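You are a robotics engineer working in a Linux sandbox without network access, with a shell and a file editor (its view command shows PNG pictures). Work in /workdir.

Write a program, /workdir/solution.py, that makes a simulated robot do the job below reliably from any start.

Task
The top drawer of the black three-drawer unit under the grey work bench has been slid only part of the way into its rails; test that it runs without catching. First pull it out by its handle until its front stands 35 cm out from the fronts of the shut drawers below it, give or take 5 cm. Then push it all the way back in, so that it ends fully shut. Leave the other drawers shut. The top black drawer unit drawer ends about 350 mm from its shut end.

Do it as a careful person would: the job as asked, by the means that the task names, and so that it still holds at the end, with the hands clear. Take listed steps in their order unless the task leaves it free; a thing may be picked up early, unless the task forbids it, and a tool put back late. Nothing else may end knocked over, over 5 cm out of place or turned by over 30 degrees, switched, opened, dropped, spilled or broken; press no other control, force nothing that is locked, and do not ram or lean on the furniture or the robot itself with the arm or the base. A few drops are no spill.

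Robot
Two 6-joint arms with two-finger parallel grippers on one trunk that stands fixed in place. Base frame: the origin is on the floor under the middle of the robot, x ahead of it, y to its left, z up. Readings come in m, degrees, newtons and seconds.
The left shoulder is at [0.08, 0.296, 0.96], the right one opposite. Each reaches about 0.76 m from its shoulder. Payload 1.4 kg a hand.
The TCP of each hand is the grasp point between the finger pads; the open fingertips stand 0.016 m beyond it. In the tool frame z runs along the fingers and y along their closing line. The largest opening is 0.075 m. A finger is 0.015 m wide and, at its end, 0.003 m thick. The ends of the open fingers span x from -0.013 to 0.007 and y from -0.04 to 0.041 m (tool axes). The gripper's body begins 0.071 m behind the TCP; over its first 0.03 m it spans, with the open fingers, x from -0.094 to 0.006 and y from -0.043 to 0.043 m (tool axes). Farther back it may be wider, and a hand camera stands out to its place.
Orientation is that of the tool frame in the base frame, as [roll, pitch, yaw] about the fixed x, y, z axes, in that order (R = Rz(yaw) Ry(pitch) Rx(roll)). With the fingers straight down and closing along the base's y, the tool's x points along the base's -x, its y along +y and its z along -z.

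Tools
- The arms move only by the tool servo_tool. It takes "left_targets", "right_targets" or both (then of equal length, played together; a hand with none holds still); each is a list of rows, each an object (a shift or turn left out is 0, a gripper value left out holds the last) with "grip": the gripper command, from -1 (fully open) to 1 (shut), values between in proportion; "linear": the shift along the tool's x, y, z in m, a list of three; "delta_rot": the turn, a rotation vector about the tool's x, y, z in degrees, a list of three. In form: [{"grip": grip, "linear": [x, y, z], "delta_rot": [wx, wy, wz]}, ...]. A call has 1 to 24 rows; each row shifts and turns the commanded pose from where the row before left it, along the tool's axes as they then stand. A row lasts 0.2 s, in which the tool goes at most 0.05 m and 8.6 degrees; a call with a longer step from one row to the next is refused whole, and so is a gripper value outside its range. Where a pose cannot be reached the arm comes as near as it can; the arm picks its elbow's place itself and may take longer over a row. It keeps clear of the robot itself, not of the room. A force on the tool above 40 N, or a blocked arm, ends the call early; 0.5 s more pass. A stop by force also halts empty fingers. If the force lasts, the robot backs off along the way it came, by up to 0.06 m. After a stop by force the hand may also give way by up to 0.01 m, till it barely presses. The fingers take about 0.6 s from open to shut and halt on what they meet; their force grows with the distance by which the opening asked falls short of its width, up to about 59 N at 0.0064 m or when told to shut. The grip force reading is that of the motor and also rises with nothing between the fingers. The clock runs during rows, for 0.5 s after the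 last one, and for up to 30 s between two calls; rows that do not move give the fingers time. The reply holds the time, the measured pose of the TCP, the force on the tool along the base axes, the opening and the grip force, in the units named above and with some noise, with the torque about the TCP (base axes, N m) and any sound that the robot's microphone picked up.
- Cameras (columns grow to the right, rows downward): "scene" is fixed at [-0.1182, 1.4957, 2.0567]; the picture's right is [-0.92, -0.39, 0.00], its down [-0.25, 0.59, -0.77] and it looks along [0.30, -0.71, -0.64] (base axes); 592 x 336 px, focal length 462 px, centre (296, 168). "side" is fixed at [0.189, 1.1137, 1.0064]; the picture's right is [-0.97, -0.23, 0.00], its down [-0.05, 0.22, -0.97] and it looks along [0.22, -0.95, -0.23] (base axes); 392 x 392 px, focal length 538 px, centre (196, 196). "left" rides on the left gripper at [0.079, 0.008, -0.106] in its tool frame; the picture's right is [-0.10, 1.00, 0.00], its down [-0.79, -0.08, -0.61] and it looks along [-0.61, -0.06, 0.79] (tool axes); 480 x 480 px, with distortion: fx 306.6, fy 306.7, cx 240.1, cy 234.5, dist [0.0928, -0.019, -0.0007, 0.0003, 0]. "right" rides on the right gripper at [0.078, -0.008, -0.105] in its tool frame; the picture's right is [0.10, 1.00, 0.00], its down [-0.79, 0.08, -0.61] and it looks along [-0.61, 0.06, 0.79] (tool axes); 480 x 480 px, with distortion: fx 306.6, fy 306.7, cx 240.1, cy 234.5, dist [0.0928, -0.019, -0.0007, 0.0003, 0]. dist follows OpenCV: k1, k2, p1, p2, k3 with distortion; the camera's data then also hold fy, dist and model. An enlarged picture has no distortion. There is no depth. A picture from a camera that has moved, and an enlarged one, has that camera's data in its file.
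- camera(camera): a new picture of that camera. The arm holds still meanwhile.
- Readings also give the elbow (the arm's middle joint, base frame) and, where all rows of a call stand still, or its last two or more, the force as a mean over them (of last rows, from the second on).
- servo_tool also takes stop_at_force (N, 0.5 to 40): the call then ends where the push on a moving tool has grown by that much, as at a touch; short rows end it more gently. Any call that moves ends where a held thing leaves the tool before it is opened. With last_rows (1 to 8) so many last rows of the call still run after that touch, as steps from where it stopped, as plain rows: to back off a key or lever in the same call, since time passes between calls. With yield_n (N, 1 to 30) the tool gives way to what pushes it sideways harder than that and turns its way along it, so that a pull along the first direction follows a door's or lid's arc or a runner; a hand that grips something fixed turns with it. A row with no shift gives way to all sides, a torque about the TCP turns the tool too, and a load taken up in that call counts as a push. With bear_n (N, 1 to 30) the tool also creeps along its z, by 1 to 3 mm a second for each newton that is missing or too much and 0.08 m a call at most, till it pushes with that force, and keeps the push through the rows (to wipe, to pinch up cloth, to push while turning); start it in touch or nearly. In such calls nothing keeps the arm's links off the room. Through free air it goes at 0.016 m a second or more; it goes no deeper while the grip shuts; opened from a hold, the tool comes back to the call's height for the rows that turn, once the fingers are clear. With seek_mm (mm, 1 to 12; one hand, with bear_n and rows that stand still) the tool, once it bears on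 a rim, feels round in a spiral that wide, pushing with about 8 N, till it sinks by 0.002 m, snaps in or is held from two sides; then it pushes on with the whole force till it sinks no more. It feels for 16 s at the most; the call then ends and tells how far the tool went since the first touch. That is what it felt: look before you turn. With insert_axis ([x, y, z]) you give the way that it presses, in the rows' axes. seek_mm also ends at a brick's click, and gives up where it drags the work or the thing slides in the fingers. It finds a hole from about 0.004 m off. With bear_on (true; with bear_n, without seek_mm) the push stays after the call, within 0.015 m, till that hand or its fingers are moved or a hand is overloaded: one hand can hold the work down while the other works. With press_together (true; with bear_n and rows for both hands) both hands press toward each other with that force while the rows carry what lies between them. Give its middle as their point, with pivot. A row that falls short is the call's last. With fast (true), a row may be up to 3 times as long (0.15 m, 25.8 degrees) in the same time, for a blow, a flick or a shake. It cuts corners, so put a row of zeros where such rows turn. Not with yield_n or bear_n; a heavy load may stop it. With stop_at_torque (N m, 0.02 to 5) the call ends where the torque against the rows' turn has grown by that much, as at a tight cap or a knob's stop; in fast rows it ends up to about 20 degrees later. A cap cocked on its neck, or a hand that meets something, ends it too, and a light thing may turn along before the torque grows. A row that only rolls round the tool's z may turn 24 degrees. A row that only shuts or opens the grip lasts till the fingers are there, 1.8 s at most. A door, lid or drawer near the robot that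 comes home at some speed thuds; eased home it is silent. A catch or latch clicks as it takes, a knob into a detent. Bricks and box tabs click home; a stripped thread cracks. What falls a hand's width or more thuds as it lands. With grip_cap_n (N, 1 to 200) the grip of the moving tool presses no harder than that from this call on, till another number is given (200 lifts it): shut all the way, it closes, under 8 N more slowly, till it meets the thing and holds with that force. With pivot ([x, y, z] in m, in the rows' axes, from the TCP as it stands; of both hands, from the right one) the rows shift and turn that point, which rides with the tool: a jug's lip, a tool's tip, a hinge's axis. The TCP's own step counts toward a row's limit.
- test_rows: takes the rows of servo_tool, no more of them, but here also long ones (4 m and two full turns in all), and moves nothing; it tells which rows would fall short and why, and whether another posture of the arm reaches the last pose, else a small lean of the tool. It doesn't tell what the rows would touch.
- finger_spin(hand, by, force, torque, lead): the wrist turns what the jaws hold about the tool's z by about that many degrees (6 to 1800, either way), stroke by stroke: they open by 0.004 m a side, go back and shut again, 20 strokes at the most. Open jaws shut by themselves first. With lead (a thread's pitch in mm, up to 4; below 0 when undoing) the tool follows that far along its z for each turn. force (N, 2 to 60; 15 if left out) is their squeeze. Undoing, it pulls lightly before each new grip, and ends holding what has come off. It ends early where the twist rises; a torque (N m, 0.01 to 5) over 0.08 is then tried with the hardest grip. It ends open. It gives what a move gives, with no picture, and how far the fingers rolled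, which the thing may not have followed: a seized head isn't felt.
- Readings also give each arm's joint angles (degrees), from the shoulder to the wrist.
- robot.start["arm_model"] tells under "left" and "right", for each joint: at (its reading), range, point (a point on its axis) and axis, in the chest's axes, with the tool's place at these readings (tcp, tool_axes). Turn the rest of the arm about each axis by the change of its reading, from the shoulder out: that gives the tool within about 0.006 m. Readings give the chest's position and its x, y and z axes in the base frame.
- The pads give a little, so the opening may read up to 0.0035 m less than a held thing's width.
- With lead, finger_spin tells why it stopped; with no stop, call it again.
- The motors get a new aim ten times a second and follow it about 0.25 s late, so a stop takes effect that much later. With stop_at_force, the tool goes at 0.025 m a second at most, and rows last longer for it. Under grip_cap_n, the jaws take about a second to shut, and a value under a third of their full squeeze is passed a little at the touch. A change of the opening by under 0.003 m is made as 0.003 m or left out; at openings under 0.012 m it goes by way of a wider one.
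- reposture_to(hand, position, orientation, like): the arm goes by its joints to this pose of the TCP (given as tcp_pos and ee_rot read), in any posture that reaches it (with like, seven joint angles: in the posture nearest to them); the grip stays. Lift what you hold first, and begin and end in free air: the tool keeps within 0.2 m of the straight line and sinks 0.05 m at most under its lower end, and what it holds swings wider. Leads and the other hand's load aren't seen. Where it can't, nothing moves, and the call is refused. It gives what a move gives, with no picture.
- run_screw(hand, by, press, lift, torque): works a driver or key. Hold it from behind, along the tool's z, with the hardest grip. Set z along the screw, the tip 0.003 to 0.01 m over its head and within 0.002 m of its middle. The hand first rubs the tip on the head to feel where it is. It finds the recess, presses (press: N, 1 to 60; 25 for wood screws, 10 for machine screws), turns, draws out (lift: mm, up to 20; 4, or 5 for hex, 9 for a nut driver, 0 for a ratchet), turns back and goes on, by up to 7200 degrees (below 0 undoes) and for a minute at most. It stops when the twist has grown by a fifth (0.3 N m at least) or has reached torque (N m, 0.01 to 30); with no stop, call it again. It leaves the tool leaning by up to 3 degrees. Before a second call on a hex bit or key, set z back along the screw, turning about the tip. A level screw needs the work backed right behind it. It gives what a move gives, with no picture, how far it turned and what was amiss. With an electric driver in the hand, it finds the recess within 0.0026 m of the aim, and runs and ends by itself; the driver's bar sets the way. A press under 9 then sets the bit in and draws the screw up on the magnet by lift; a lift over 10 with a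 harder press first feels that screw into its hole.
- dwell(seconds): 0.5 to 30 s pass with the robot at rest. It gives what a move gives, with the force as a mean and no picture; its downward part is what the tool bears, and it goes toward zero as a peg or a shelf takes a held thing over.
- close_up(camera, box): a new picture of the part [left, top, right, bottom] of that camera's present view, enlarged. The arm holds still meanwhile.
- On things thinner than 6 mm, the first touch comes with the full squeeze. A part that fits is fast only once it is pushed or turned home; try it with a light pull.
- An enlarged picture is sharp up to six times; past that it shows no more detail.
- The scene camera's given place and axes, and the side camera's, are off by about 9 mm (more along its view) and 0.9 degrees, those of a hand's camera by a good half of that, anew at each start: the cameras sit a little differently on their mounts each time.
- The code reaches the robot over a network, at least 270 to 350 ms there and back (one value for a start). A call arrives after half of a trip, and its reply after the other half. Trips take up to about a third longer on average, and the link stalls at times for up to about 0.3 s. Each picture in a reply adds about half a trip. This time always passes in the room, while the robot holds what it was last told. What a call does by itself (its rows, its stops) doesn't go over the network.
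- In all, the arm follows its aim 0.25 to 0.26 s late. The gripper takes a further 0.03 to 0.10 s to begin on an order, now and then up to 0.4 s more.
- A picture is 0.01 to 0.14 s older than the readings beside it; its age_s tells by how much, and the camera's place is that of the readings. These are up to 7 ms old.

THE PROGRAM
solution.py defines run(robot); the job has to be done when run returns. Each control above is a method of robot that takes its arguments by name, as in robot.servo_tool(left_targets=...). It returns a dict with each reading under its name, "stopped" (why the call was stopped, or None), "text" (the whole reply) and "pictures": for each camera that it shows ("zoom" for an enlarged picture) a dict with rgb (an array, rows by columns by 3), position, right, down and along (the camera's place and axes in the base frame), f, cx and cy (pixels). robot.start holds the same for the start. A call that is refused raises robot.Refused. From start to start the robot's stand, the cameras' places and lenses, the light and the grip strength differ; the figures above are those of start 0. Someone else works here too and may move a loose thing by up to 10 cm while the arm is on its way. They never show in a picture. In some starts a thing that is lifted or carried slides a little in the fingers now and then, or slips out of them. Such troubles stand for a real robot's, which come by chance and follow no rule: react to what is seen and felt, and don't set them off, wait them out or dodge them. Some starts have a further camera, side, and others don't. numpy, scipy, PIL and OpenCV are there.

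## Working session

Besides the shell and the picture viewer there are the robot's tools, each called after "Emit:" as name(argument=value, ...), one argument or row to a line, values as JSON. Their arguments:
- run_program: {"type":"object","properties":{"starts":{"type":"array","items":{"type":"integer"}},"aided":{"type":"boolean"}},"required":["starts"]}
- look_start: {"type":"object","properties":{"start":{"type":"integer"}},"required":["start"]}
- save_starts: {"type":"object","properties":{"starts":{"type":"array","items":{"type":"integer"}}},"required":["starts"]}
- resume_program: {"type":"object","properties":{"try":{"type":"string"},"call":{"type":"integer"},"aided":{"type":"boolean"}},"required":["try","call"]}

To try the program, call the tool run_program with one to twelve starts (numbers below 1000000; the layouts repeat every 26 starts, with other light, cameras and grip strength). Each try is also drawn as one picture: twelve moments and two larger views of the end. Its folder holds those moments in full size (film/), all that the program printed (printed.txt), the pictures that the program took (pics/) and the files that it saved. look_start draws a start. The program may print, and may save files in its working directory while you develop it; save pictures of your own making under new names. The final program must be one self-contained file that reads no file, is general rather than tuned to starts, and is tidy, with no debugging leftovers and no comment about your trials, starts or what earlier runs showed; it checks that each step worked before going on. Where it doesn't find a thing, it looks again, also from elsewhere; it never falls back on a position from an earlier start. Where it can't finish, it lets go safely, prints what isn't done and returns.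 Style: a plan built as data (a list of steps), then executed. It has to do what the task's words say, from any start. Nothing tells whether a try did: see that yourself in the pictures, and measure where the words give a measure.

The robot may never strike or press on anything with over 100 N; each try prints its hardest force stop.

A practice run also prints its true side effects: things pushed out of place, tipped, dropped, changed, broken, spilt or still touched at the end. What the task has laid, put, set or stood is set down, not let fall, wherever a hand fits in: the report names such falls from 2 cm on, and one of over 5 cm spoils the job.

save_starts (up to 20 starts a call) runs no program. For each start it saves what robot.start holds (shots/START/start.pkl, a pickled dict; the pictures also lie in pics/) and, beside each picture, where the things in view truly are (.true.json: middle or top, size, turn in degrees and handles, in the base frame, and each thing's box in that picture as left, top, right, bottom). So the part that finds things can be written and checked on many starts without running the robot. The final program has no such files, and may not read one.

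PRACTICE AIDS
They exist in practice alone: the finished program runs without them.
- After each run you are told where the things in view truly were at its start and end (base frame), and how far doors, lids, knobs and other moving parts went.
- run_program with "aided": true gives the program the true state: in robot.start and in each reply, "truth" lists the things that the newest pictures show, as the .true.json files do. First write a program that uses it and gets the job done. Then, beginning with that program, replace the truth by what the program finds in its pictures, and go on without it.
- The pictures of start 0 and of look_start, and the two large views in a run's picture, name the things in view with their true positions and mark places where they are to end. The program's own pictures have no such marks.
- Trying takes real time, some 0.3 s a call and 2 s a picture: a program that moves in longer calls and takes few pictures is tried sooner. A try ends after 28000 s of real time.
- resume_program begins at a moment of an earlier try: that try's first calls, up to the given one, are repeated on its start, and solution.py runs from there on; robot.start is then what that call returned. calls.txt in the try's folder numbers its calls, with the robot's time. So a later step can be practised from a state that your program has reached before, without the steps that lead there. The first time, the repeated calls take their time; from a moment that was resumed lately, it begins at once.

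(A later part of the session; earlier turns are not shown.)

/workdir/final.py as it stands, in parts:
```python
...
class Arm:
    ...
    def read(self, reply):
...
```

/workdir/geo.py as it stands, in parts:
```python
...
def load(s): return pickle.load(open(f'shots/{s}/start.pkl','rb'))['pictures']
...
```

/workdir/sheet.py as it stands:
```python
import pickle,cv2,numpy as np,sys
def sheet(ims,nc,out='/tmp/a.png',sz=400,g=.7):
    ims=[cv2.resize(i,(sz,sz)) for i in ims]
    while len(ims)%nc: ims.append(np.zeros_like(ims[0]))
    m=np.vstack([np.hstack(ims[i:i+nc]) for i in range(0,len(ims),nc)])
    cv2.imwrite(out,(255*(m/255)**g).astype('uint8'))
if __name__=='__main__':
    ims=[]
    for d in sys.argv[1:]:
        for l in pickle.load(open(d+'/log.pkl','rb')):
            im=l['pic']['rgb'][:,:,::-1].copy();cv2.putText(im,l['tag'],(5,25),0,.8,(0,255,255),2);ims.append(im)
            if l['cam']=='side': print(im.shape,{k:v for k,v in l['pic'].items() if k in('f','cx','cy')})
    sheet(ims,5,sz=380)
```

```bash
cd /workdir && head -16 runs/014_start111/trace.txt | cut -c1-250; awk '/FAULT far/{f=1} f' runs/014_start111/trace.txt | cut -c1-400
```

```text
survey/travel 1.5 l [0.338  0.1224 0.855 ] err [-2.  2. -5.] [ 0.5  1.1 -0. ] dip 5 F [ 4.6 -1.  -2.1] w 0.0 [ 31  21   0 108  45  94  30] 
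survey/travel 3.0 r [ 0.3406 -0.1175  0.8578] err [ 1.  3. -2.] [0.4 0.2 0.2] dip 159 F [ 6.1  2.6 -1.6] w 0.0 [ 31  21   0 108  45  94  31] 
  SEEN (array([0.406 , 0.0016, 0.6073]), 0.5, 0.7)
  SEEN (array([ 0.4172, -0.0109,  0.5764]), 1.7, 0.68)
rest/travel 6.8 l [0.3291 0.3267 0.9208] err [-3. -1. -4.] [ 0.3  0.5 -0.1] dip 179 F [-2.9  0.  -3.4] w 0.0378 [ -5  10   0 107  62  90  -5] 
pictures_from/travel 10.8 r [ 0.318  -0.0338  0.6729] err [1. 0. 3.] [ 0.5  0.4 -0.4] dip 72 F [ 1.4  1.4 -0.7] w 0.0 [ 58  60   0  97  24 111 -30] 
  SEEN (array([0.4289, 0.015 , 0.5957]), 1.5, 0.77)
pictures_from/travel 13.5 r [ 0.3442 -0.0134  0.5556] err [1. 3. 3.] [ 0.8  0.1 -0.1] dip 72 F [-3.6 -4.5  5.7] w 0.0 [ 57  86   0  72  22 112 -33] 
  SEEN (array([ 0.6292, -0.0055,  0.1877]), 0.7, 0.77)
pictures_from/travel 16.3 r [ 0.3343 -0.0158  0.663 ] err [ 0. -1. -6.] [0.1 0.3 0.2] dip 72 F [ 2.7  4.4 -3.6] w 0.0 [ 58  65   0  87  29 112 -32] 
  SEEN (array([0.4273, 0.0162, 0.5975]), 1.2, 0.79)
take_handle/travel 19.1 r [ 0.4161 -0.006   0.6424] err [1. 3. 1.] [-0.  -0.1 -0.2] dip 72 F [2.  3.2 0. ] w 0.0476 [ 43  61   0 103 -10  87 -50] 
take_handle/travel 22.2 r [ 0.4227 -0.0082  0.5876] err [-8.  3.  1.] [-0.2  0.9  0.2] dip 73 F [-6.6 -3.1  5.3] w 0.0476 [ 41  72   0  95 -12  85 -52] 
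take_handle/set_grip 23.4 r [ 0.4172 -0.0097  0.5851] err [-13.   2.  -1.] [ 0.6  3.  -1.4] dip 75 F [-5.5 -1.6  3.1] w 0.0121 [ 41  72   0  95 -11  84 -50] 
_s2/slide 26.5 r [ 0.3912 -0.008   0.5848] err [11.  2. -0.] [ 1.7 -1.2 -1.4] dip 68 F [ 7.5  4.3 -3.1] w 0.0117 [ 46  71   0 106 -27  90 -48] 
_s2/slide 29.6 r [ 0.3494 -0.0085  0.5855] err [19.  0.  1.] [ 0.9 -3.7 -1.7] dip 69 F [ 6.6  1.  -2.5] w 0.0117 [ 50  69   0 112 -30  92 -43] 
# FAULT far
let_go/relax 44.8 r [ 0.2725 -0.0113  0.5876] err [ 0. -0.  0.] [-0.   0.  -0.1] dip 79 F [-1.1 -0.9  2.1] w 0.0117 [ 57  65   0 120 -26  89 -34] 
let_go/set_grip 46.0 r [ 0.2732 -0.0097  0.5881] err [1. 1. 0.] [ 0.2 -0.2 -0.1] dip 79 F [-0.9 -0.8  0.6] w 0.0378 [ 57  65   0 119 -26  89 -34] 
let_go/travel 48.2 r [ 0.2492 -0.0119  0.6813] err [ 3. -1. -3.] [-0.2 -0.5 -0.1] dip 86 F [ 2.   1.9 -3.1] w 0.0378 [ 57  43   0 127  -8  83 -34] 
pictures_from/travel 50.3 r [ 0.1917 -0.0095  0.6843] err [2. 1. 4.] [0.6 0.  0.1] dip 97 F [-0.7 -4.6  2.1] w 0.0 [ 68  58   0  94  41  88 -24] 
  SEEN (array([0.2863, 0.0097, 0.5968]), 1.0, 0.77)
take_handle/travel 52.9 r [ 0.275  -0.012   0.6344] err [2. 5. 3.] [ 0.5 -0.6 -0.3] dip 77 F [-0.4  0.4  3.9] w 0.048 [ 57  54   0 126 -24  90 -36] 
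take_handle/travel 55.6 r [ 0.2802 -0.0189  0.5849] err [-8.  1.  2.] [-0.1  1.2  0.4] dip 74 F [-2.2 -0.1  5.4] w 0.0476 [ 57  66   0 122 -32  91 -38] 
take_handle/set_grip 57.4 r [ 0.2782 -0.0199  0.5833] err [-10.   0.   0.] [ 0.4  2.5 -1.1] dip 76 F [-2.3 -0.1  2.4] w 0.0121 [ 56  66   0 122 -32  90 -36] 
_s2/slide 60.5 r [ 0.3182 -0.0195  0.582 ] err [-20.  -0.  -1.] [ 0.5  4.9 -1.4] dip 74 F [-6.2 -0.3  6.2] w 0.0121 [ 51  67   0 116 -29  89 -41] 
_s2/slide 63.6 r [ 0.3683 -0.0187  0.5814] err [-20.  -0.  -1.] [ 0.6  4.4 -1.6] dip 71 F [-7.3 -3.6  7.6] w 0.0121 [ 46  69   0 109 -26  89 -46] 
_s2/slide 66.7 r [ 0.4234 -0.0177  0.5806] err [-15.   0.  -1.] [ 0.3  2.9 -1.5] dip 70 F [-7.4 -3.7  6.4] w 0.0121 [ 41  72   0  98 -18  87 -51] 
_s2/slide 69.8 r [ 0.4751 -0.0166  0.5786] err [-13.   0.  -2.] [ 0.2  3.2 -1.4] dip 60 F [-6.2 -1.5  7.4] w 0.0117 [ 39  78   0  92 -25  92 -56] 
_s2/slide 72.8 r [ 0.5286 -0.0151  0.5758] err [-10.   1.  -3.] [ 0.5  2.4 -1. ] dip 46 F [-8.1 -5.1  8.6] w 0.0117 [ 38  86   0  84 -37  97 -63] 
# FAULT mid
let_go/relax 74.0 r [ 0.5285 -0.0146  0.5762] err [-0.  1.  0.] [0.1 0.  0. ] dip 46 F [-0.6 -0.6  0.2] w 0.0117 [ 38  86   0  84 -37  97 -63] 
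let_go/set_grip 75.3 r [ 0.5284 -0.0146  0.5762] err [-0.  1.  0.] [0.1 0.  0. ] dip 46 F [ 0.5  0.  -0.6] w 0.0378 [ 38  86   0  84 -37  97 -63] 
let_go/travel 77.5 r [ 0.4574 -0.0183  0.6408] err [-2. -2. -7.] [-0.5  0.6  0.1] dip 47 F [ 1.3  0.6 -4.6] w 0.0378 [ 44  68   0 110 -44 101 -60] 
pictures_from/travel 79.7 r [ 0.4153 -0.0098  0.6564] err [2. 1. 2.] [ 0.3 -0.1  0.3] dip 45 F [-1.9 -5.5  4. ] w 0.0 [ 56  72   0  87   3 133 -38] 
  SEEN (array([0.533 , 0.0182, 0.5975]), 1.7, 0.74)
take_handle/travel 82.1 r [ 0.5046 -0.0087  0.6264] err [-0. -1.  2.] [ 0.  -0.  -0.4] dip 47 F [-2.6 -1.3  3.9] w 0.0484 [ 40  74   0  96 -36  98 -63] 
take_handle/travel 85.0 r [ 0.5531 -0.0021  0.6088] err [12.  4. 21.] [ 0.4 -3.3 -1.1] dip 44 F [-7.7 -5.3 11. ] w 0.0484 [ 37  82   0  81 -33  97 -66] 
take_handle/set_grip 86.2 r [ 0.5414 -0.003   0.5935] err [-12.  -1. -15.] [-0.5  2.9  1.1] dip 47 F [-5.6 -2.1  6.3] w 0.0 [ 37  84   0  81 -31  96 -65] 
let_go/relax 87.8 r [ 0.5408 -0.0027  0.5929] err [-1.  0. -1.] [0.1 0.  0.2] dip 47 F [-7.1 -4.2 10.2] w 0.0 [ 37  84   0  81 -32  95 -65] 
let_go/set_grip 89.0 r [ 0.5343 -0.0031  0.5835] err [ -7.  -0. -10.] [-0.   1.5  1.1] dip 48 F [-3.5 -2.9  5.4] w 0.0378 [ 37  84   0  81 -31  94 -65] 
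let_go/travel 91.2 r [ 0.4647 -0.0108  0.6432] err [ -8.  -7. -23.] [-1.   3.6  1.7] dip 50 F [ 1.8  0.9 -3.5] w 0.0378 [ 43  66   0 107 -36  98 -60] 
pictures_from/travel 93.4 r [ 0.4108 -0.0049  0.6636] err [2. 4. 8.] [ 1.2 -0.3 -0.5] dip 47 F [-2.  -5.4  4. ] w 0.0 [ 56  70   0  87   6 132 -36] 
  SEEN (array([0.5658, 0.0157, 0.5987]), 2.2, 0.73)
take_handle/travel 95.8 r [ 0.5347 -0.0137  0.6243] err [ 1. -0.  8.] [ 0.4 -0.4 -0.8] dip 38 F [-0.3  1.   3.7] w 0.0476 [ 38  79   0  92 -45 100 -69] 
take_handle/travel 98.9 r [ 0.5932 -0.0059  0.6106] err [15.  3. 30.] [ 1.1 -4.4 -2.2] dip 35 F [-6.4 -4.3  7.7] w 0.0476 [ 35  89   0  72 -39  98 -71] 
take_handle/set_grip 100.3 r [ 0.5853 -0.0048  0.5974] err [ -8.   1. -13.] [-0.4  2.5  1.2] dip 38 F [-3.4 -2.   3.8] w 0.0 [ 35  90   0  72 -37  97 -70] 
let_go/relax 101.8 r [ 0.5818 -0.0054  0.5919] err [-4. -1. -6.] [0.1 1.  0.5] dip 38 F [-8.  -4.8  9.7] w 0.0 [ 35  90   0  72 -36  96 -70] 
let_go/set_grip 103.0 r [ 0.5942 -0.0017  0.6075] err [ 9.  3. 10.] [ 0.6 -2.7 -0.3] dip 35 F [-2.  -1.   3.9] w 0.0378 [ 35  90   0  71 -39  98 -71] 
let_go/travel 105.2 r [ 0.4967 -0.0105  0.6363] err [-11.  -4. -24.] [-1.   4.5  1.7] dip 42 F [ 4.7  1.4 -5.9] w 0.0378 [ 41  73   0 102 -45  99 -67] 
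let_go/relax 106.2 r [ 0.4958 -0.0117  0.6349] err [-1. -1. -1.] [-0.1  0.2  0. ] dip 42 F [ 1.5  1.6 -3.8] w 0.0378 [ 41  73   0 102 -45  99 -67] 
let_go/set_grip 107.2 r [ 0.4958 -0.0117  0.635 ] err [-1. -1. -1.] [-0.1  0.2  0. ] dip 42 F [ 1.9  0.6 -3.5] w 0.0378 [ 41  73   0 102 -45  99 -67] 
let_go/travel 109.4 r [ 0.4183 -0.013   0.6988] err [-1. -1. -1.] [-0.6 -0.2  0.4] dip 42 F [ 2.2  1.3 -2.3] w 0.0378 [ 49  56   0 124 -49 106 -60] 
rest/travel 113.4 r [ 0.3265 -0.3302  0.9231] err [-4. -1.  2.] [ 0.1 -0.7  0. ] dip -90 F [-5.3  1.8 -2.3] w 0.0378 [ -6   9   0 107  62  90  -5] 
```

```bash
cd /workdir && cat > offs.py <<'E'
import sys,re,numpy as np
def vec(t): return np.array(t.replace(',',' ').split(),float)
for d in sys.argv[1:]:
    try: T=open(d+'/trace.txt').read().splitlines()
    except: continue
    out=[]
    for l in T:
        b=re.findall(r'\[([^\]]*)\]',l)
        if 'SEEN' in l and b: bar=vec(b[0])
        if 'take_handle/travel' in l: pre=vec(b[0]);pe=vec(b[1]);arm=1
        elif 'set_grip' in l and arm:
            arm=0;p=vec(b[0]);dip=np.radians(int(re.search(r'dip (\S+)',l)[1]));c=np.array([np.sin(dip),0,np.cos(dip)]);z=np.array([np.cos(dip),0,-np.sin(dip)])
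            out.append('%s dip %2.0f off %3.0f (pre %3.0f) depth %3.0f F %3.0f w %s'%(l.split()[2],np.degrees(dip),(p-bar)@c*1e3,(pre-bar)@c*1e3,(p-bar)@z*1e3,vec(b[3])@c,re.search(r' w (\S+)',l)[1]))
    print(d[5:].ljust(14),[l for l in T if re.match(r'# 0',l)][:1],' | '.join(out))
E
python3 offs.py runs/011_* runs/012_* runs/013_* runs/014_*; cat shots/5/pics/*left.true.json | head -60
```

```text
011_start17    [] r dip 71 off   4 (pre  -0) depth   4 F  -0 w 0.0118
011_start5     [] r dip 73 off  -3 (pre  -1) depth   6 F  -1 w 0.0117
011_start7     [] r dip 72 off  -5 (pre   1) depth   4 F  -2 w 0.011
012_start100   [] l dip 69 off  -1 (pre  -6) depth   3 F   0 w 0.0119
012_start101   [] r dip 71 off   2 (pre  -4) depth   3 F  -1 w 0.0118
012_start102   [] r dip 71 off   4 (pre  -1) depth   4 F   0 w 0.0117 | r dip 75 off  -1 (pre  -3) depth   4 F   1 w 0.0117 | r dip 76 off   2 (pre  -2) depth   4 F   0 w 0.0117 | r dip 76 off  -1 (pre  -5) depth   3 F   3 w 0.0117 | r dip 77 off   2 (pre  -1) depth   3 F  -0 w 0.0117
012_start103   [] r dip 68 off   6 (pre  -4) depth   3 F  -0 w 0.0119
012_start104   [] l dip 72 off  -2 (pre  -6) depth   4 F  -1 w 0.0116
012_start105   [] r dip 72 off  -3 (pre  -3) depth   2 F   0 w 0.0117
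012_start106   [] r dip 73 off  -3 (pre   2) depth   3 F  -2 w 0.0115
012_start107   [] l dip 72 off  -3 (pre  -7) depth   6 F  -1 w 0.0114 | l dip 39 off  -7 (pre   3) depth   6 F   0 w 0.0 | l dip 39 off  -6 (pre   5) depth  11 F   0 w 0.0112
012_start108   [] l dip 69 off   5 (pre  -1) depth   2 F  -1 w 0.0118
012_start109   [] r dip 72 off  -1 (pre  -3) depth   3 F   1 w 0.0117
012_start5     [] r dip 72 off  -2 (pre  -3) depth   3 F   1 w 0.0115
012_start7     [] r dip 74 off -10 (pre   1) depth   3 F  -3 w 0.0119
013_start100   ['# 0.0 5'] l dip 69 off  -0 (pre  -5) depth  10 F  -2 w 0.0113
013_start102   ['# 0.008 -14'] r dip 71 off   4 (pre  -0) depth  11 F   0 w 0.0117
013_start107   ['# 0.0 30'] l dip 72 off  -3 (pre  -6) depth  13 F  -2 w 0.0115
013_start110   ['# 0.0 30'] l dip 72 off  -6 (pre  -1) depth  11 F  -2 w 0.0121
013_start111   ['# 0.0 19'] r dip 75 off -11 (pre  -5) depth   7 F  -3 w 0.0121
013_start112   ['# 0.004 -14'] r dip 72 off  -2 (pre  -3) depth  10 F  -1 w 0.0118
013_start113   ['# 0.0 29'] l dip 69 off   3 (pre  -6) depth  10 F   1 w 0.011
013_start114   ['# 0.004 -9'] r dip 72 off  -5 (pre  -2) depth  11 F  -0 w 0.0101
013_start115   ['# 0.006 -11'] r dip 71 off  -4 (pre  -2) depth  11 F  -1 w 0.0102
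013_start116   ['# 0.0 30'] l dip 72 off   1 (pre   2) depth  10 F  -1 w 0.0116
013_start5     ['# 0.0 -14'] r dip 72 off  -3 (pre  -5) depth   9 F  -1 w 0.0117
013_start7     ['# 0.0 17'] r dip 74 off  -8 (pre  -3) depth   8 F  -2 w 0.0121
014_start102   [] r dip 71 off   4 (pre  -0) depth  11 F  -0 w 0.0117 | r dip 89 off  -1 (pre  -3) depth -33 F  -0 w 0.0374 | r dip 88 off  -3 (pre  -3) depth -30 F  -1 w 0.0374 | r dip 87 off   2 (pre   0) depth -32 F   1 w 0.0374 | r dip 88 off  -1 (pre  -2) depth -32 F  -1 w 0.0374 | r dip 86 off  -1 (pre  -1) depth -26 F   1 w 0.0378 | r dip 86 off  -1 (pre  -2) depth -26 F  -1 w 0.0378 | r dip 85 off  -2 (pre  -0) depth -25 F  -0 w 0.0378 | r dip 84 off   1 (pre   1) depth -28 F  -1 w 0.0374 | r dip 82 off   2 (pre  -3) depth  11 F  -1 w 0.0117 | r dip 42 off   2 (pre   1) depth  14 F   1 w 0.0109
014_start107   ['# 0.0 30'] l dip 72 off  -3 (pre  -5) depth  13 F  -2 w 0.0117 | l dip 73 off  -4 (pre  -3) depth  12 F  -0 w 0.0117 | l dip 51 off  -3 (pre   3) depth   9 F  -1 w 0.0112 | l dip 36 off  -6 (pre   4) depth  10 F   1 w 0.01 | l dip 36 off  -5 (pre   5) depth   9 F  -0 w 0.0 | l dip 36 off  -7 (pre  -3) depth  14 F   1 w 0.0115
014_start111   [] r dip 75 off -13 (pre  -7) depth   9 F  -5 w 0.0121 | r dip 76 off -11 (pre  -9) depth  11 F  -2 w 0.0121 | r dip 47 off   3 (pre  22) depth   9 F   0 w 0.0 | r dip 38 off  11 (pre  26) depth  16 F   1 w 0.0
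014_start113   ['# 0.0 29'] l dip 69 off   3 (pre  -5) depth   9 F  -1 w 0.011 | l dip 71 off   6 (pre  -3) depth  10 F   1 w 0.0109 | l dip 51 off   4 (pre   3) depth   9 F   0 w 0.0113 | l dip 35 off   3 (pre   5) depth   9 F   1 w 0.0116 | l dip 35 off   4 (pre   5) depth  10 F   1 w 0.0118
014_start114   ['# 0.004 -9'] r dip 72 off  -5 (pre  -3) depth  10 F  -1 w 0.0101 | r dip 86 off  -2 (pre  -2) depth -31 F  -1 w 0.0372 | r dip 82 off   5 (pre   5) depth -26 F  -1 w 0.0376 | r dip 80 off  -2 (pre  -5) depth   9 F  -2 w 0.0099 | r dip 44 off  -3 (pre   1) depth  11 F  -0 w 0.0106 | r dip 37 off  -4 (pre  -2) depth  11 F   2 w 0.0099 | r dip 37 off  -5 (pre  -4) depth   8 F   1 w 0.0095 | r dip 36 off  -4 (pre  -1) depth   9 F   0 w 0.0099
014_start5     [] r dip 72 off  -3 (pre  -5) depth   9 F  -3 w 0.0119 | r dip 85 off  -2 (pre  -3) depth -30 F  -0 w 0.0376 | r dip 85 off  -2 (pre  -3) depth -37 F  -0 w 0.0376 | r dip 82 off  -0 (pre  -0) depth -26 F  -0 w 0.0376 | r dip 78 off   4 (pre   3) depth -27 F  -0 w 0.0373 | r dip 75 off   7 (pre   7) depth -24 F   0 w 0.0371 | r dip 68 off  16 (pre  15) depth -16 F  -0 w 0.0373
{"time_s": 0.0, "things": [{"name": "top black drawer unit drawer", "centre": [0.614, -0.03, 0.571], "handles": [[0.362, -0.03, 0.588]], "moves": "slides", "axis": [-1.0, 0.0, 0.0], "now": 0.2, "shut_open": [0.0, 0.485], "box": [-11, 59, 306, 320]}, {"name": "masking tape", "centre": [0.578, -0.08, 0.565], "size": [0.112, 0.112, 0.025], "yaw": -90.0, "tilt": 0, "foot_top_z": [0.553, 0.578], "box": [59, 211, 129, 270]}]}
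```

```bash
cd /workdir && awk '/FAULT travel/{f=1} f' runs/014_start114/trace.txt | head -24 | cut -c1-400; echo;  awk '/FAULT flush/{f=1} f' runs/014_start107/trace.txt | head -40 | cut -c1-300; grep -n "hardest" runs/014_start113/trace.txt | head -2
```

```text
# FAULT travel
# 0.004 -9
pictures_from/travel 170.3 r [ 0.4376 -0.0535  0.6422] err [ 3. -2.  2.] [0.9 0.9 0.9] dip 37 F [-2.  -2.9  4.7] w 0.0 [ 52  74   0  98 -24 137 -48] 
  SEEN None
pictures_from/travel 173.0 r [ 0.4994 -0.0617  0.6423] err [ 3. -1.  3.] [1.  0.1 0.4] dip 35 F [-3.5 -3.9  5.2] w 0.0601 [ 45  79   0  87 -24 134 -56] 
  SEEN (array([ 0.5769, -0.0317,  0.5835]), 1.9, 0.52)
take_handle/travel 175.2 r [ 0.5449 -0.0553  0.6069] err [2. 1. 3.] [ 0.7 -0.1  0.5] dip 36 F [-5.7 -4.7  6.7] w 0.048 [ 41  89   0  72 -24 128 -62] 
take_handle/travel 178.2 r [ 0.5766 -0.0507  0.5789] err [-8.  7.  5.] [-0.8 -0.5  0.2] dip 36 F [-12.5  -3.3  10.4] w 0.048 [ 39 101   0  51 -15 128 -64] 
take_handle/set_grip 179.7 r [ 0.5804 -0.0538  0.5749] err [-4.  4.  1.] [0.2 0.6 0.3] dip 37 F [-7.5 -2.6  7.4] w 0.0095 [ 38 101   0  50 -14 126 -64] 
_s2/slide 182.1 r [ 0.5786 -0.05    0.5748] err [44.  4. -0.] [ 1.6 -0.   2.9] dip 35 F [-0.9 -2.4  0.3] w 0.0097 [ 38  99   0  56 -22 124 -66] {'stopped in row 5 (right hand)': "the force on the tool changed by as much as was asked; the commanded pose now lies on the row's line, as far along as the tool got"}
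let_go/relax 183.2 r [ 0.5787 -0.05    0.5749] err [0. 0. 0.] [0. 0. 0.] dip 35 F [-0.8 -2.2  0.5] w 0.0095 [ 38  99   0  56 -22 124 -66] 
let_go/set_grip 185.1 r [ 0.5769 -0.05    0.574 ] err [-2.  0. -1.] [-0.2  0.2 -0.1] dip 36 F [-0.3 -1.   1.5] w 0.0374 [ 38  99   0  56 -21 124 -66] 
let_go/travel 187.5 r [ 0.4927 -0.0508  0.6262] err [-5. -1. -7.] [-0.9  0.5 -0.3] dip 36 F [ 0.1 -0.8 -0.6] w 0.0374 [ 46  81   0  88 -27 132 -57] 
pictures_from/travel 189.1 r [ 0.443  -0.0493  0.6316] err [-3.  2. -6.] [-0.5  0.2 -0.3] dip 36 F [ 1.1 -1.5  0.2] w 0.0 [ 52  77   0  94 -23 138 -48] 
  SEEN None
pictures_from/travel 191.8 r [ 0.5087 -0.0544  0.651 ] err [2. 5. 9.] [ 0.1 -1.2 -1. ] dip 35 F [-3.5 -2.5  4.2] w 0.0596 [ 45  78   0  85 -22 135 -56] 
  SEEN (array([ 0.5735, -0.0339,  0.5856]), 1.7, 0.62)
take_handle/travel 193.9 r [ 0.5382 -0.0633  0.6061] err [-1.  1.  6.] [-0.6 -0.4 -1.2] dip 37 F [-4.8 -3.2  6.6] w 0.0477 [ 41  87   0  75 -24 128 -62] 
take_handle/travel 196.9 r [ 0.5767 -0.0554  0.5819] err [-8.  4.  8.] [-1.5 -0.8 -1.3] dip 36 F [-11.3  -4.3   9.5] w 0.0475 [ 39  99   0  54 -17 128 -65] 
take_handle/set_grip 198.5 r [ 0.5779 -0.058   0.577 ] err [-7.  1.  3.] [-0.9 -0.1 -1.2] dip 36 F [-4.2 -0.4  3.3] w 0.0099 [ 38 100   0  54 -17 126 -64] 
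_s2/slide 201.7 r [ 0.5423 -0.0546  0.5775] err [8. 3. 1.] [ 0.5 -0.3  1.3] dip 36 F [ 6.3  0.8 -0.3] w 0.0099 [ 41  94   0  68 -26 127 -63] 
_s2/slide 205.0 r [ 0.4913 -0.0555  0.5777] err [ 7. -1.  0.] [-0.6 -1.9 -0.3] dip 43 F [ 6.2  0.8 -2.9] w 0.0099 [ 45  88   0  78 -18 128 -55] 
_s2/slide 208.3 r [ 0.4443 -0.0564  0.5759] err [10. -1. -2.] [-0.5 -2.7 -0.3] dip 56 F [ 5.7  2.1 -2. ] w 0.0099 [ 47  82   0  83  -4 120 -48] 
_s2/slide 211.7 r [ 0.4003 -0.0579  0.5749] err [16. -2. -1.] [-1.1 -4.1 -0.6] dip 66 F [ 3.2 -2.  -0.5] w 0.0099 [ 49  79   0  85   6 114 -43] 

# FAULT flush
pictures_from/travel 108.0 l [0.5046 0.0352 0.669 ] err [1. 3. 3.] [-1.4  0.8 -0.9] dip 36 F [-3.3  5.5  4.1] w 0.0 [ 47  79   0  72   1 139 -43] 
  SEEN (array([0.639 , 0.014 , 0.6143]), 8.4, 0.52)
take_handle/travel 110.9 l [0.5995 0.0374 0.6374] err [-3.  3.  3.] [-0.7  0.5 -0.6] dip 35 F [-3.4  0.5  5. ] w 0.0479 [ 31  83   0  83 -45  94 -68] 
take_handle/travel 114.0 l [0.6491 0.0334 0.6115] err [ 2. -3.  6.] [-1.6 -0.4 -0.4] dip 35 F [-7.3  3.   6.9] w 0.0479 [ 28  95   0  59 -35  91 -69] 
take_handle/set_grip 115.4 l [0.644  0.0336 0.6035] err [-3. -3. -2.] [-0.9  1.1 -1. ] dip 36 F [-3.8  0.7  3.4] w 0.01 [ 28  95   0  59 -33  90 -69] 
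_s2/slide 117.3 l [0.6436 0.0326 0.6037] err [-14.  -1.   0.] [0.2 1.8 0.1] dip 36 F [ 1.4 -2.1 -0.2] w 0.01 [ 29  95   0  59 -33  91 -69] {'stopped in row 4 (left hand)': "the force on the tool changed by as much as was asked; the commanded pose now lies on the row's line, as far along as the tool 
let_go/relax 118.4 l [0.6436 0.0326 0.6037] err [0. 0. 0.] [0. 0. 0.] dip 36 F [ 1.4 -1.2  0.9] w 0.01 [ 29  95   0  59 -33  91 -69] 
let_go/set_grip 119.6 l [0.6432 0.0316 0.6031] err [-0. -1. -1.] [-0.   0.2 -0.4] dip 37 F [-2.6  0.5  0.9] w 0.037 [ 29  95   0  59 -32  91 -69] 
let_go/travel 121.9 l [0.5628 0.0345 0.6536] err [ 0.  3. -9.] [ 0.7  1.4 -0.7] dip 37 F [ 3.3 -2.4 -4.2] w 0.037 [ 33  75   0  95 -48  95 -67] 
pictures_from/travel 124.3 l [0.4694 0.0544 0.6838] err [ -3.   7. -10.] [ 0.3  1.3 -0.7] dip 57 F [-1.   3.1 -0.5] w 0.0 [ 43  64   0  87  10 117 -43] 
  SEEN (array([0.6471, 0.023 , 0.6165]), 6.9, 0.62)
  SEEN (array([0.6582, 0.013 , 0.4438]), 4.8, 0.74)
  SEEN (array([ 0.6684, -0.0001,  0.2018]), 3.9, 0.72)
# FAULT travel
# 0.0 30
pictures_from/travel 127.2 l [0.5044 0.0318 0.6741] err [1. 2. 3.] [-0.5  0.6 -0.4] dip 35 F [-4.4  6.5  5.1] w 0.0 [ 48  79   0  70   4 140 -40] 
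  SEEN (array([0.6369, 0.0144, 0.6151]), 8.2, 0.47)
take_handle/travel 130.1 l [0.5984 0.038  0.6369] err [-2.  2.  1.] [0.  0.5 0. ] dip 36 F [-4.1  2.7  5.1] w 0.0479 [ 33  83   0  80 -40 100 -67] 
take_handle/travel 133.0 l [0.6479 0.0357 0.6127] err [ 4. -2.  5.] [-0.9 -0.5 -0.2] dip 35 F [-6.1  3.   5.1] w 0.0479 [ 30  95   0  58 -31  97 -68] 
take_handle/set_grip 134.5 l [0.641  0.0325 0.6056] err [-3. -5. -2.] [ 0.   0.9 -0.6] dip 36 F [-5.1  0.   3.3] w 0.0 [ 30  95   0  57 -30  97 -68] 
let_go/relax 135.7 l [0.641  0.0319 0.6056] err [ 0. -1.  0.] [ 0.   0.1 -0.2] dip 36 F [-5.8  2.7  4.6] w 0.0 [ 30  95   0  57 -29  97 -69] 
let_go/set_grip 137.0 l [0.6406 0.0304 0.6053] err [-0. -2. -0.] [-0.2  0.1 -0.6] dip 36 F [-4.7  1.9  2.5] w 0.0379 [ 30  95   0  57 -29  96 -69] 
let_go/travel 139.4 l [0.5572 0.0361 0.654 ] err [ -3.   5. -10.] [ 0.3  1.1 -0.8] dip 37 F [ 4.  -1.7 -4.8] w 0.0379 [ 35  75   0  94 -44 102 -65] 
pictures_from/travel 141.9 l [0.5044 0.0351 0.6754] err [3. 2. 3.] [-0.5  0.5 -0.5] dip 35 F [-3.9  6.3  4.3] w 0.0 [ 47  79   0  71   3 141 -41] 
  SEEN None
pictures_from/travel 144.3 l [0.5595 0.0405 0.6721] err [ 3. -1.  7.] [-0.8 -0.7 -0.1] dip 35 F [-6.4  7.4  6.3] w 0.0595 [ 42  87   0  54   8 139 -47] 
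  SEEN (array([0.6419, 0.0166, 0.6136]), 6.7, 0.58)
take_handle/travel 147.3 l [0.6079 0.0395 0.6372] err [ 4. -2.  7.] [-0.5 -0.2 -0. ] dip 36 F [-0.2 -1.1  2.2] w 0.0475 [ 31  83   0  78 -39  98 -69] 
take_handle/travel 150.3 l [0.6511 0.0406 0.6032] err [ 3. -3.  6.] [-0.4 -0.4 -0.1] dip 36 F [-6.   2.2  5.7] w 0.0475 [ 29  97   0  55 -29  95 -70] 
take_handle/set_grip 151.8 l [0.649  0.0403 0.5995] err [ 1. -3.  2.] [-0.6  0.5 -0.5] dip 36 F [-4.3  1.5  4. ] w 0.0115 [ 29  97   0  55 -29  94 -70] 
_s2/slide 155.1 l [0.6004 0.0374 0.5993] err [ 2. -2. -0.] [-1.4 -0.4 -1.6] dip 35 F [ 9.1 -3.2 -1.2] w 0.0115 [ 31  91   0  74 -44  96 -69] 
_s2/slide 158.3 l [0.557  0.0366 0.6009] err [ 9. -0.  2.] [-0.3 -2.1 -1.6] dip 45 F [ 6.2 -3.1 -6.9] w 0.0115 [ 33  82   0  86 -38  94 -64] 
_s2/slide 161.4 l [0.5105 0.0359 0.6028] err [12.  0.  2.] [ 0.3 -3.3 -1.6] dip 56 F [ 6.4 -2.7 -7. ] w 0.0115 [ 35  75   0  94 -30  90 -58] 
_s2/slide 164.6 l [0.4671 0.0359 0.6038] err [19.  1.  1.] [ 0.5 -4.9 -2.2] dip 67 F [ 4.6 -1.4 -7.5] w 0.0117 [ 36  70   0  99 -22  85 -54] 
_s2/slide 167.9 l [0.4198 0.0354 0.6041] err [22.  1.  0.] [-0.2 -5.1 -1.9] dip 72 F [ 6.3 -0.7 -9.7] w 0.0117 [ 38  66   0 107 -23  83 -49] 
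_s2/slide 171.1 l [0.3668 0.0352 0.6041] err [19.  1.  0.] [-0.2 -4.2 -1.9] dip 73 F [ 5.5 -1.4 -8.7] w 0.0115 [ 43  64   0 117 -31  85 -44] 
_s2/slide 174.5 l [0.3126 0.0348 0.6041] err [15.  1.  0.] [-0.4 -3.1 -1.8] dip 73 F [ 6.1 -0.2 -8.5] w 0.0115 [ 50  63   0 126 -39  88 -38] 
_s2/slide 176.4 l [0.294  0.0358 0.6037] err [13.  1. -0.] [-0.2 -2.  -1.7] dip 73 F [ 5.9 -1.1 -7.9] w 0.0115 [ 53  62   0 129 -42  90 -36] 
pull_out/relax 177.8 l [0.2972 0.0369 0.6037] err [3. 1. 0.] [-0.2 -0.2 -0.3] dip 73 F [ 1.4 -2.4 -4.5] w 0.0115 [ 52  63   0 129 -42  90 -37] 
52:_s2/slide 109.5 l [0.6704 0.0312 0.587 ] err [-5. -0. -1.] [1.7 1.3 0.5] dip 37 F [-2.7  0.6  2.5] w 0.011 [ 27 106   0  37 -20  88 -73] {'heard': 'click', 'stops so far': '1, the hardest at 40 N', 'stopped in row 7 (left hand)': 'the force on the tool passed its limit at 40 N (the readings are from after the stop); the commanded pose is now the measured one'}
53:let_go/relax 110.6 l [0.6704 0.0312 0.587 ] err [0. 0. 0.] [0. 0. 0.] dip 37 F [-2.1  0.   1.8] w 0.011 [ 27 106   0  37 -20  88 -73] {'stops so far': '1, the hardest at 40 N'}
```

```bash
cd /workdir && python3 - <<'E'
import pickle,glob,cv2
from sheet import sheet
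ims=[]
L=pickle.load(open(f'runs/014_start5/log.pkl','rb'))
print(len(L))
for k in (4,5,6,7,12,13,14,15):
    l=L[k];im=l['pic']['rgb'][:,:,::-1].copy();cv2.putText(im,f"5 {l['tag']}",(5,25),0,.8,(0,255,255),2);ims.append(im)
L=pickle.load(open(f'runs/014_start114/log.pkl','rb'))
print(len(L))
for l in L[-5:-1]:
    im=l['pic']['rgb'][:,:,::-1].copy();cv2.putText(im,f"114 {l['tag']}",(5,25),0,.8,(0,255,255),2);ims.append(im)
sheet(ims,4,sz=400)
E
grep -B1 SEEN runs/014_start5/trace.txt | cut -c1-110 | head -50
```

```text
23
19
survey/travel 2.9 r [ 0.3395 -0.1209  0.8562] err [-0. -1. -4.] [-0.   0.8  0.1] dip 90 F [ 3.8  2.6 -1. ] w 0
  SEEN (array([ 0.3472, -0.0376,  0.5948]), 0.7, 0.66)
  SEEN (array([ 0.3745, -0.014 ,  0.6043]), -2.9, 0.68)
--
pictures_from/travel 11.2 r [ 0.2657 -0.0477  0.6813] err [-0.  0.  2.] [ 0.4  0.3 -0.9] dip 74 F [ 0.7 -1.   
  SEEN (array([ 0.3498, -0.0152,  0.6039]), -3.9, 0.76)
pictures_from/travel 14.0 r [ 0.2661 -0.0418  0.5651] err [3. 2. 3.] [ 0.5 -0.1  0.1] dip 74 F [-0.5 -3.2  4.4
  SEEN (array([ 0.5582, -0.0009,  0.2021]), -4.5, 0.73)
pictures_from/travel 17.2 r [ 0.2527 -0.0429  0.6713] err [ 2. -3. -6.] [-0.3 -0.4 -0.1] dip 77 F [ 1.7  3.  -
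  SEEN (array([ 0.349 , -0.0155,  0.6028]), -4.3, 0.79)
--
pictures_from/travel 50.4 r [ 0.2111 -0.0444  0.694 ] err [-0. -2. -3.] [-0.9 -0.2  0.1] dip 91 F [ 0.8  2.7 -
  SEEN (array([ 0.2285, -0.014 ,  0.5976]), -2.4, 0.58)
--
pictures_from/travel 62.2 r [ 0.1537 -0.0354  0.6841] err [7. 2. 0.] [ 2.5 -1.9 -0.8] dip 109 F [-0.9 -3.   1.
  SEEN (array([ 0.2315, -0.0159,  0.5944]), -2.2, 0.54)
--
pictures_from/travel 73.7 r [ 0.1541 -0.0359  0.6803] err [ 2.  6. -2.] [ 2.  -0.7 -0.5] dip 109 F [-1.  -4.3 
  SEEN None
pictures_from/travel 76.5 r [ 0.2166 -0.0489  0.6789] err [-2.  3. -7.] [1.4 0.6 0.5] dip 89 F [ 0.9  4.1 -4.1
  SEEN (array([ 0.2389, -0.0153,  0.5981]), -2.4, 0.52)
--
pictures_from/travel 88.2 r [ 0.1577 -0.0367  0.6824] err [ 3.  3. -0.] [ 2.4 -0.4 -0.8] dip 108 F [-0.1 -1.6 
  SEEN None
pictures_from/travel 91.0 r [ 0.222  -0.0479  0.683 ] err [ 0.  0. -4.] [ 1.5  0.7 -0.1] dip 88 F [ 0.6  2.  -
  SEEN (array([ 0.2484, -0.015 ,  0.5981]), -2.6, 0.61)
--
pictures_from/travel 102.5 r [ 0.165  -0.0356  0.6832] err [ 4.  3. -0.] [ 1.7 -0.6 -0.3] dip 106 F [-1.  -3. 
  SEEN None
pictures_from/travel 105.0 r [ 0.2246 -0.0465  0.6816] err [-1.  2. -5.] [0.5 1.  0.4] dip 87 F [ 0.   2.1 -0.
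  SEEN (array([ 0.2575, -0.0152,  0.5981]), -2.8, 0.57)
--
pictures_from/travel 117.2 r [ 0.1698 -0.0364  0.6823] err [ 3.  4. -1.] [ 2.2 -0.3 -0.1] dip 104 F [-1.  -3.7
  SEEN None
pictures_from/travel 119.7 r [ 0.227  -0.0473  0.6781] err [-4.  1. -8.] [0.8 1.1 0.5] dip 85 F [ 0.5  0.  -1.
  SEEN (array([ 0.2664, -0.0158,  0.599 ]), -2.7, 0.56)
--
pictures_from/travel 131.9 r [ 0.1748 -0.0358  0.6819] err [5. 7. 1.] [ 1.8 -0.4  0.1] dip 103 F [-2.2 -4.   4
  SEEN None
pictures_from/travel 134.4 r [ 0.233  -0.0495  0.6796] err [-1.  3. -5.] [0.4 1.1 0.9] dip 84 F [ 1.3  3.8 -3.
  SEEN None
pictures_from/travel 137.9 r [ 0.1775 -0.0356  0.6814] err [5. 5. 1.] [ 1.8 -0.1  0.2] dip 102 F [-0.4 -2.4 -0
  SEEN None
pictures_from/travel 140.4 r [ 0.2335 -0.0494  0.6788] err [-1.  1. -5.] [0.5 1.3 0.6] dip 84 F [ 1.1  4.1 -1.
  SEEN None
pictures_from/travel 143.9 r [ 0.1787 -0.0327  0.6826] err [6. 7. 2.] [ 2.1 -0.5 -0.1] dip 101 F [0.6 0.2 1. ]
  SEEN None
pictures_from/travel 146.5 r [ 0.2307 -0.05    0.6784] err [-2.  2. -5.] [0.3 1.2 0.6] dip 84 F [ 0.  -2.   0.
  SEEN None
pictures_from/travel 150.0 r [ 0.1797 -0.0349  0.6829] err [5. 5. 2.] [ 1.7 -0.5  0.1] dip 101 F [-2.4 -4.3  3
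```

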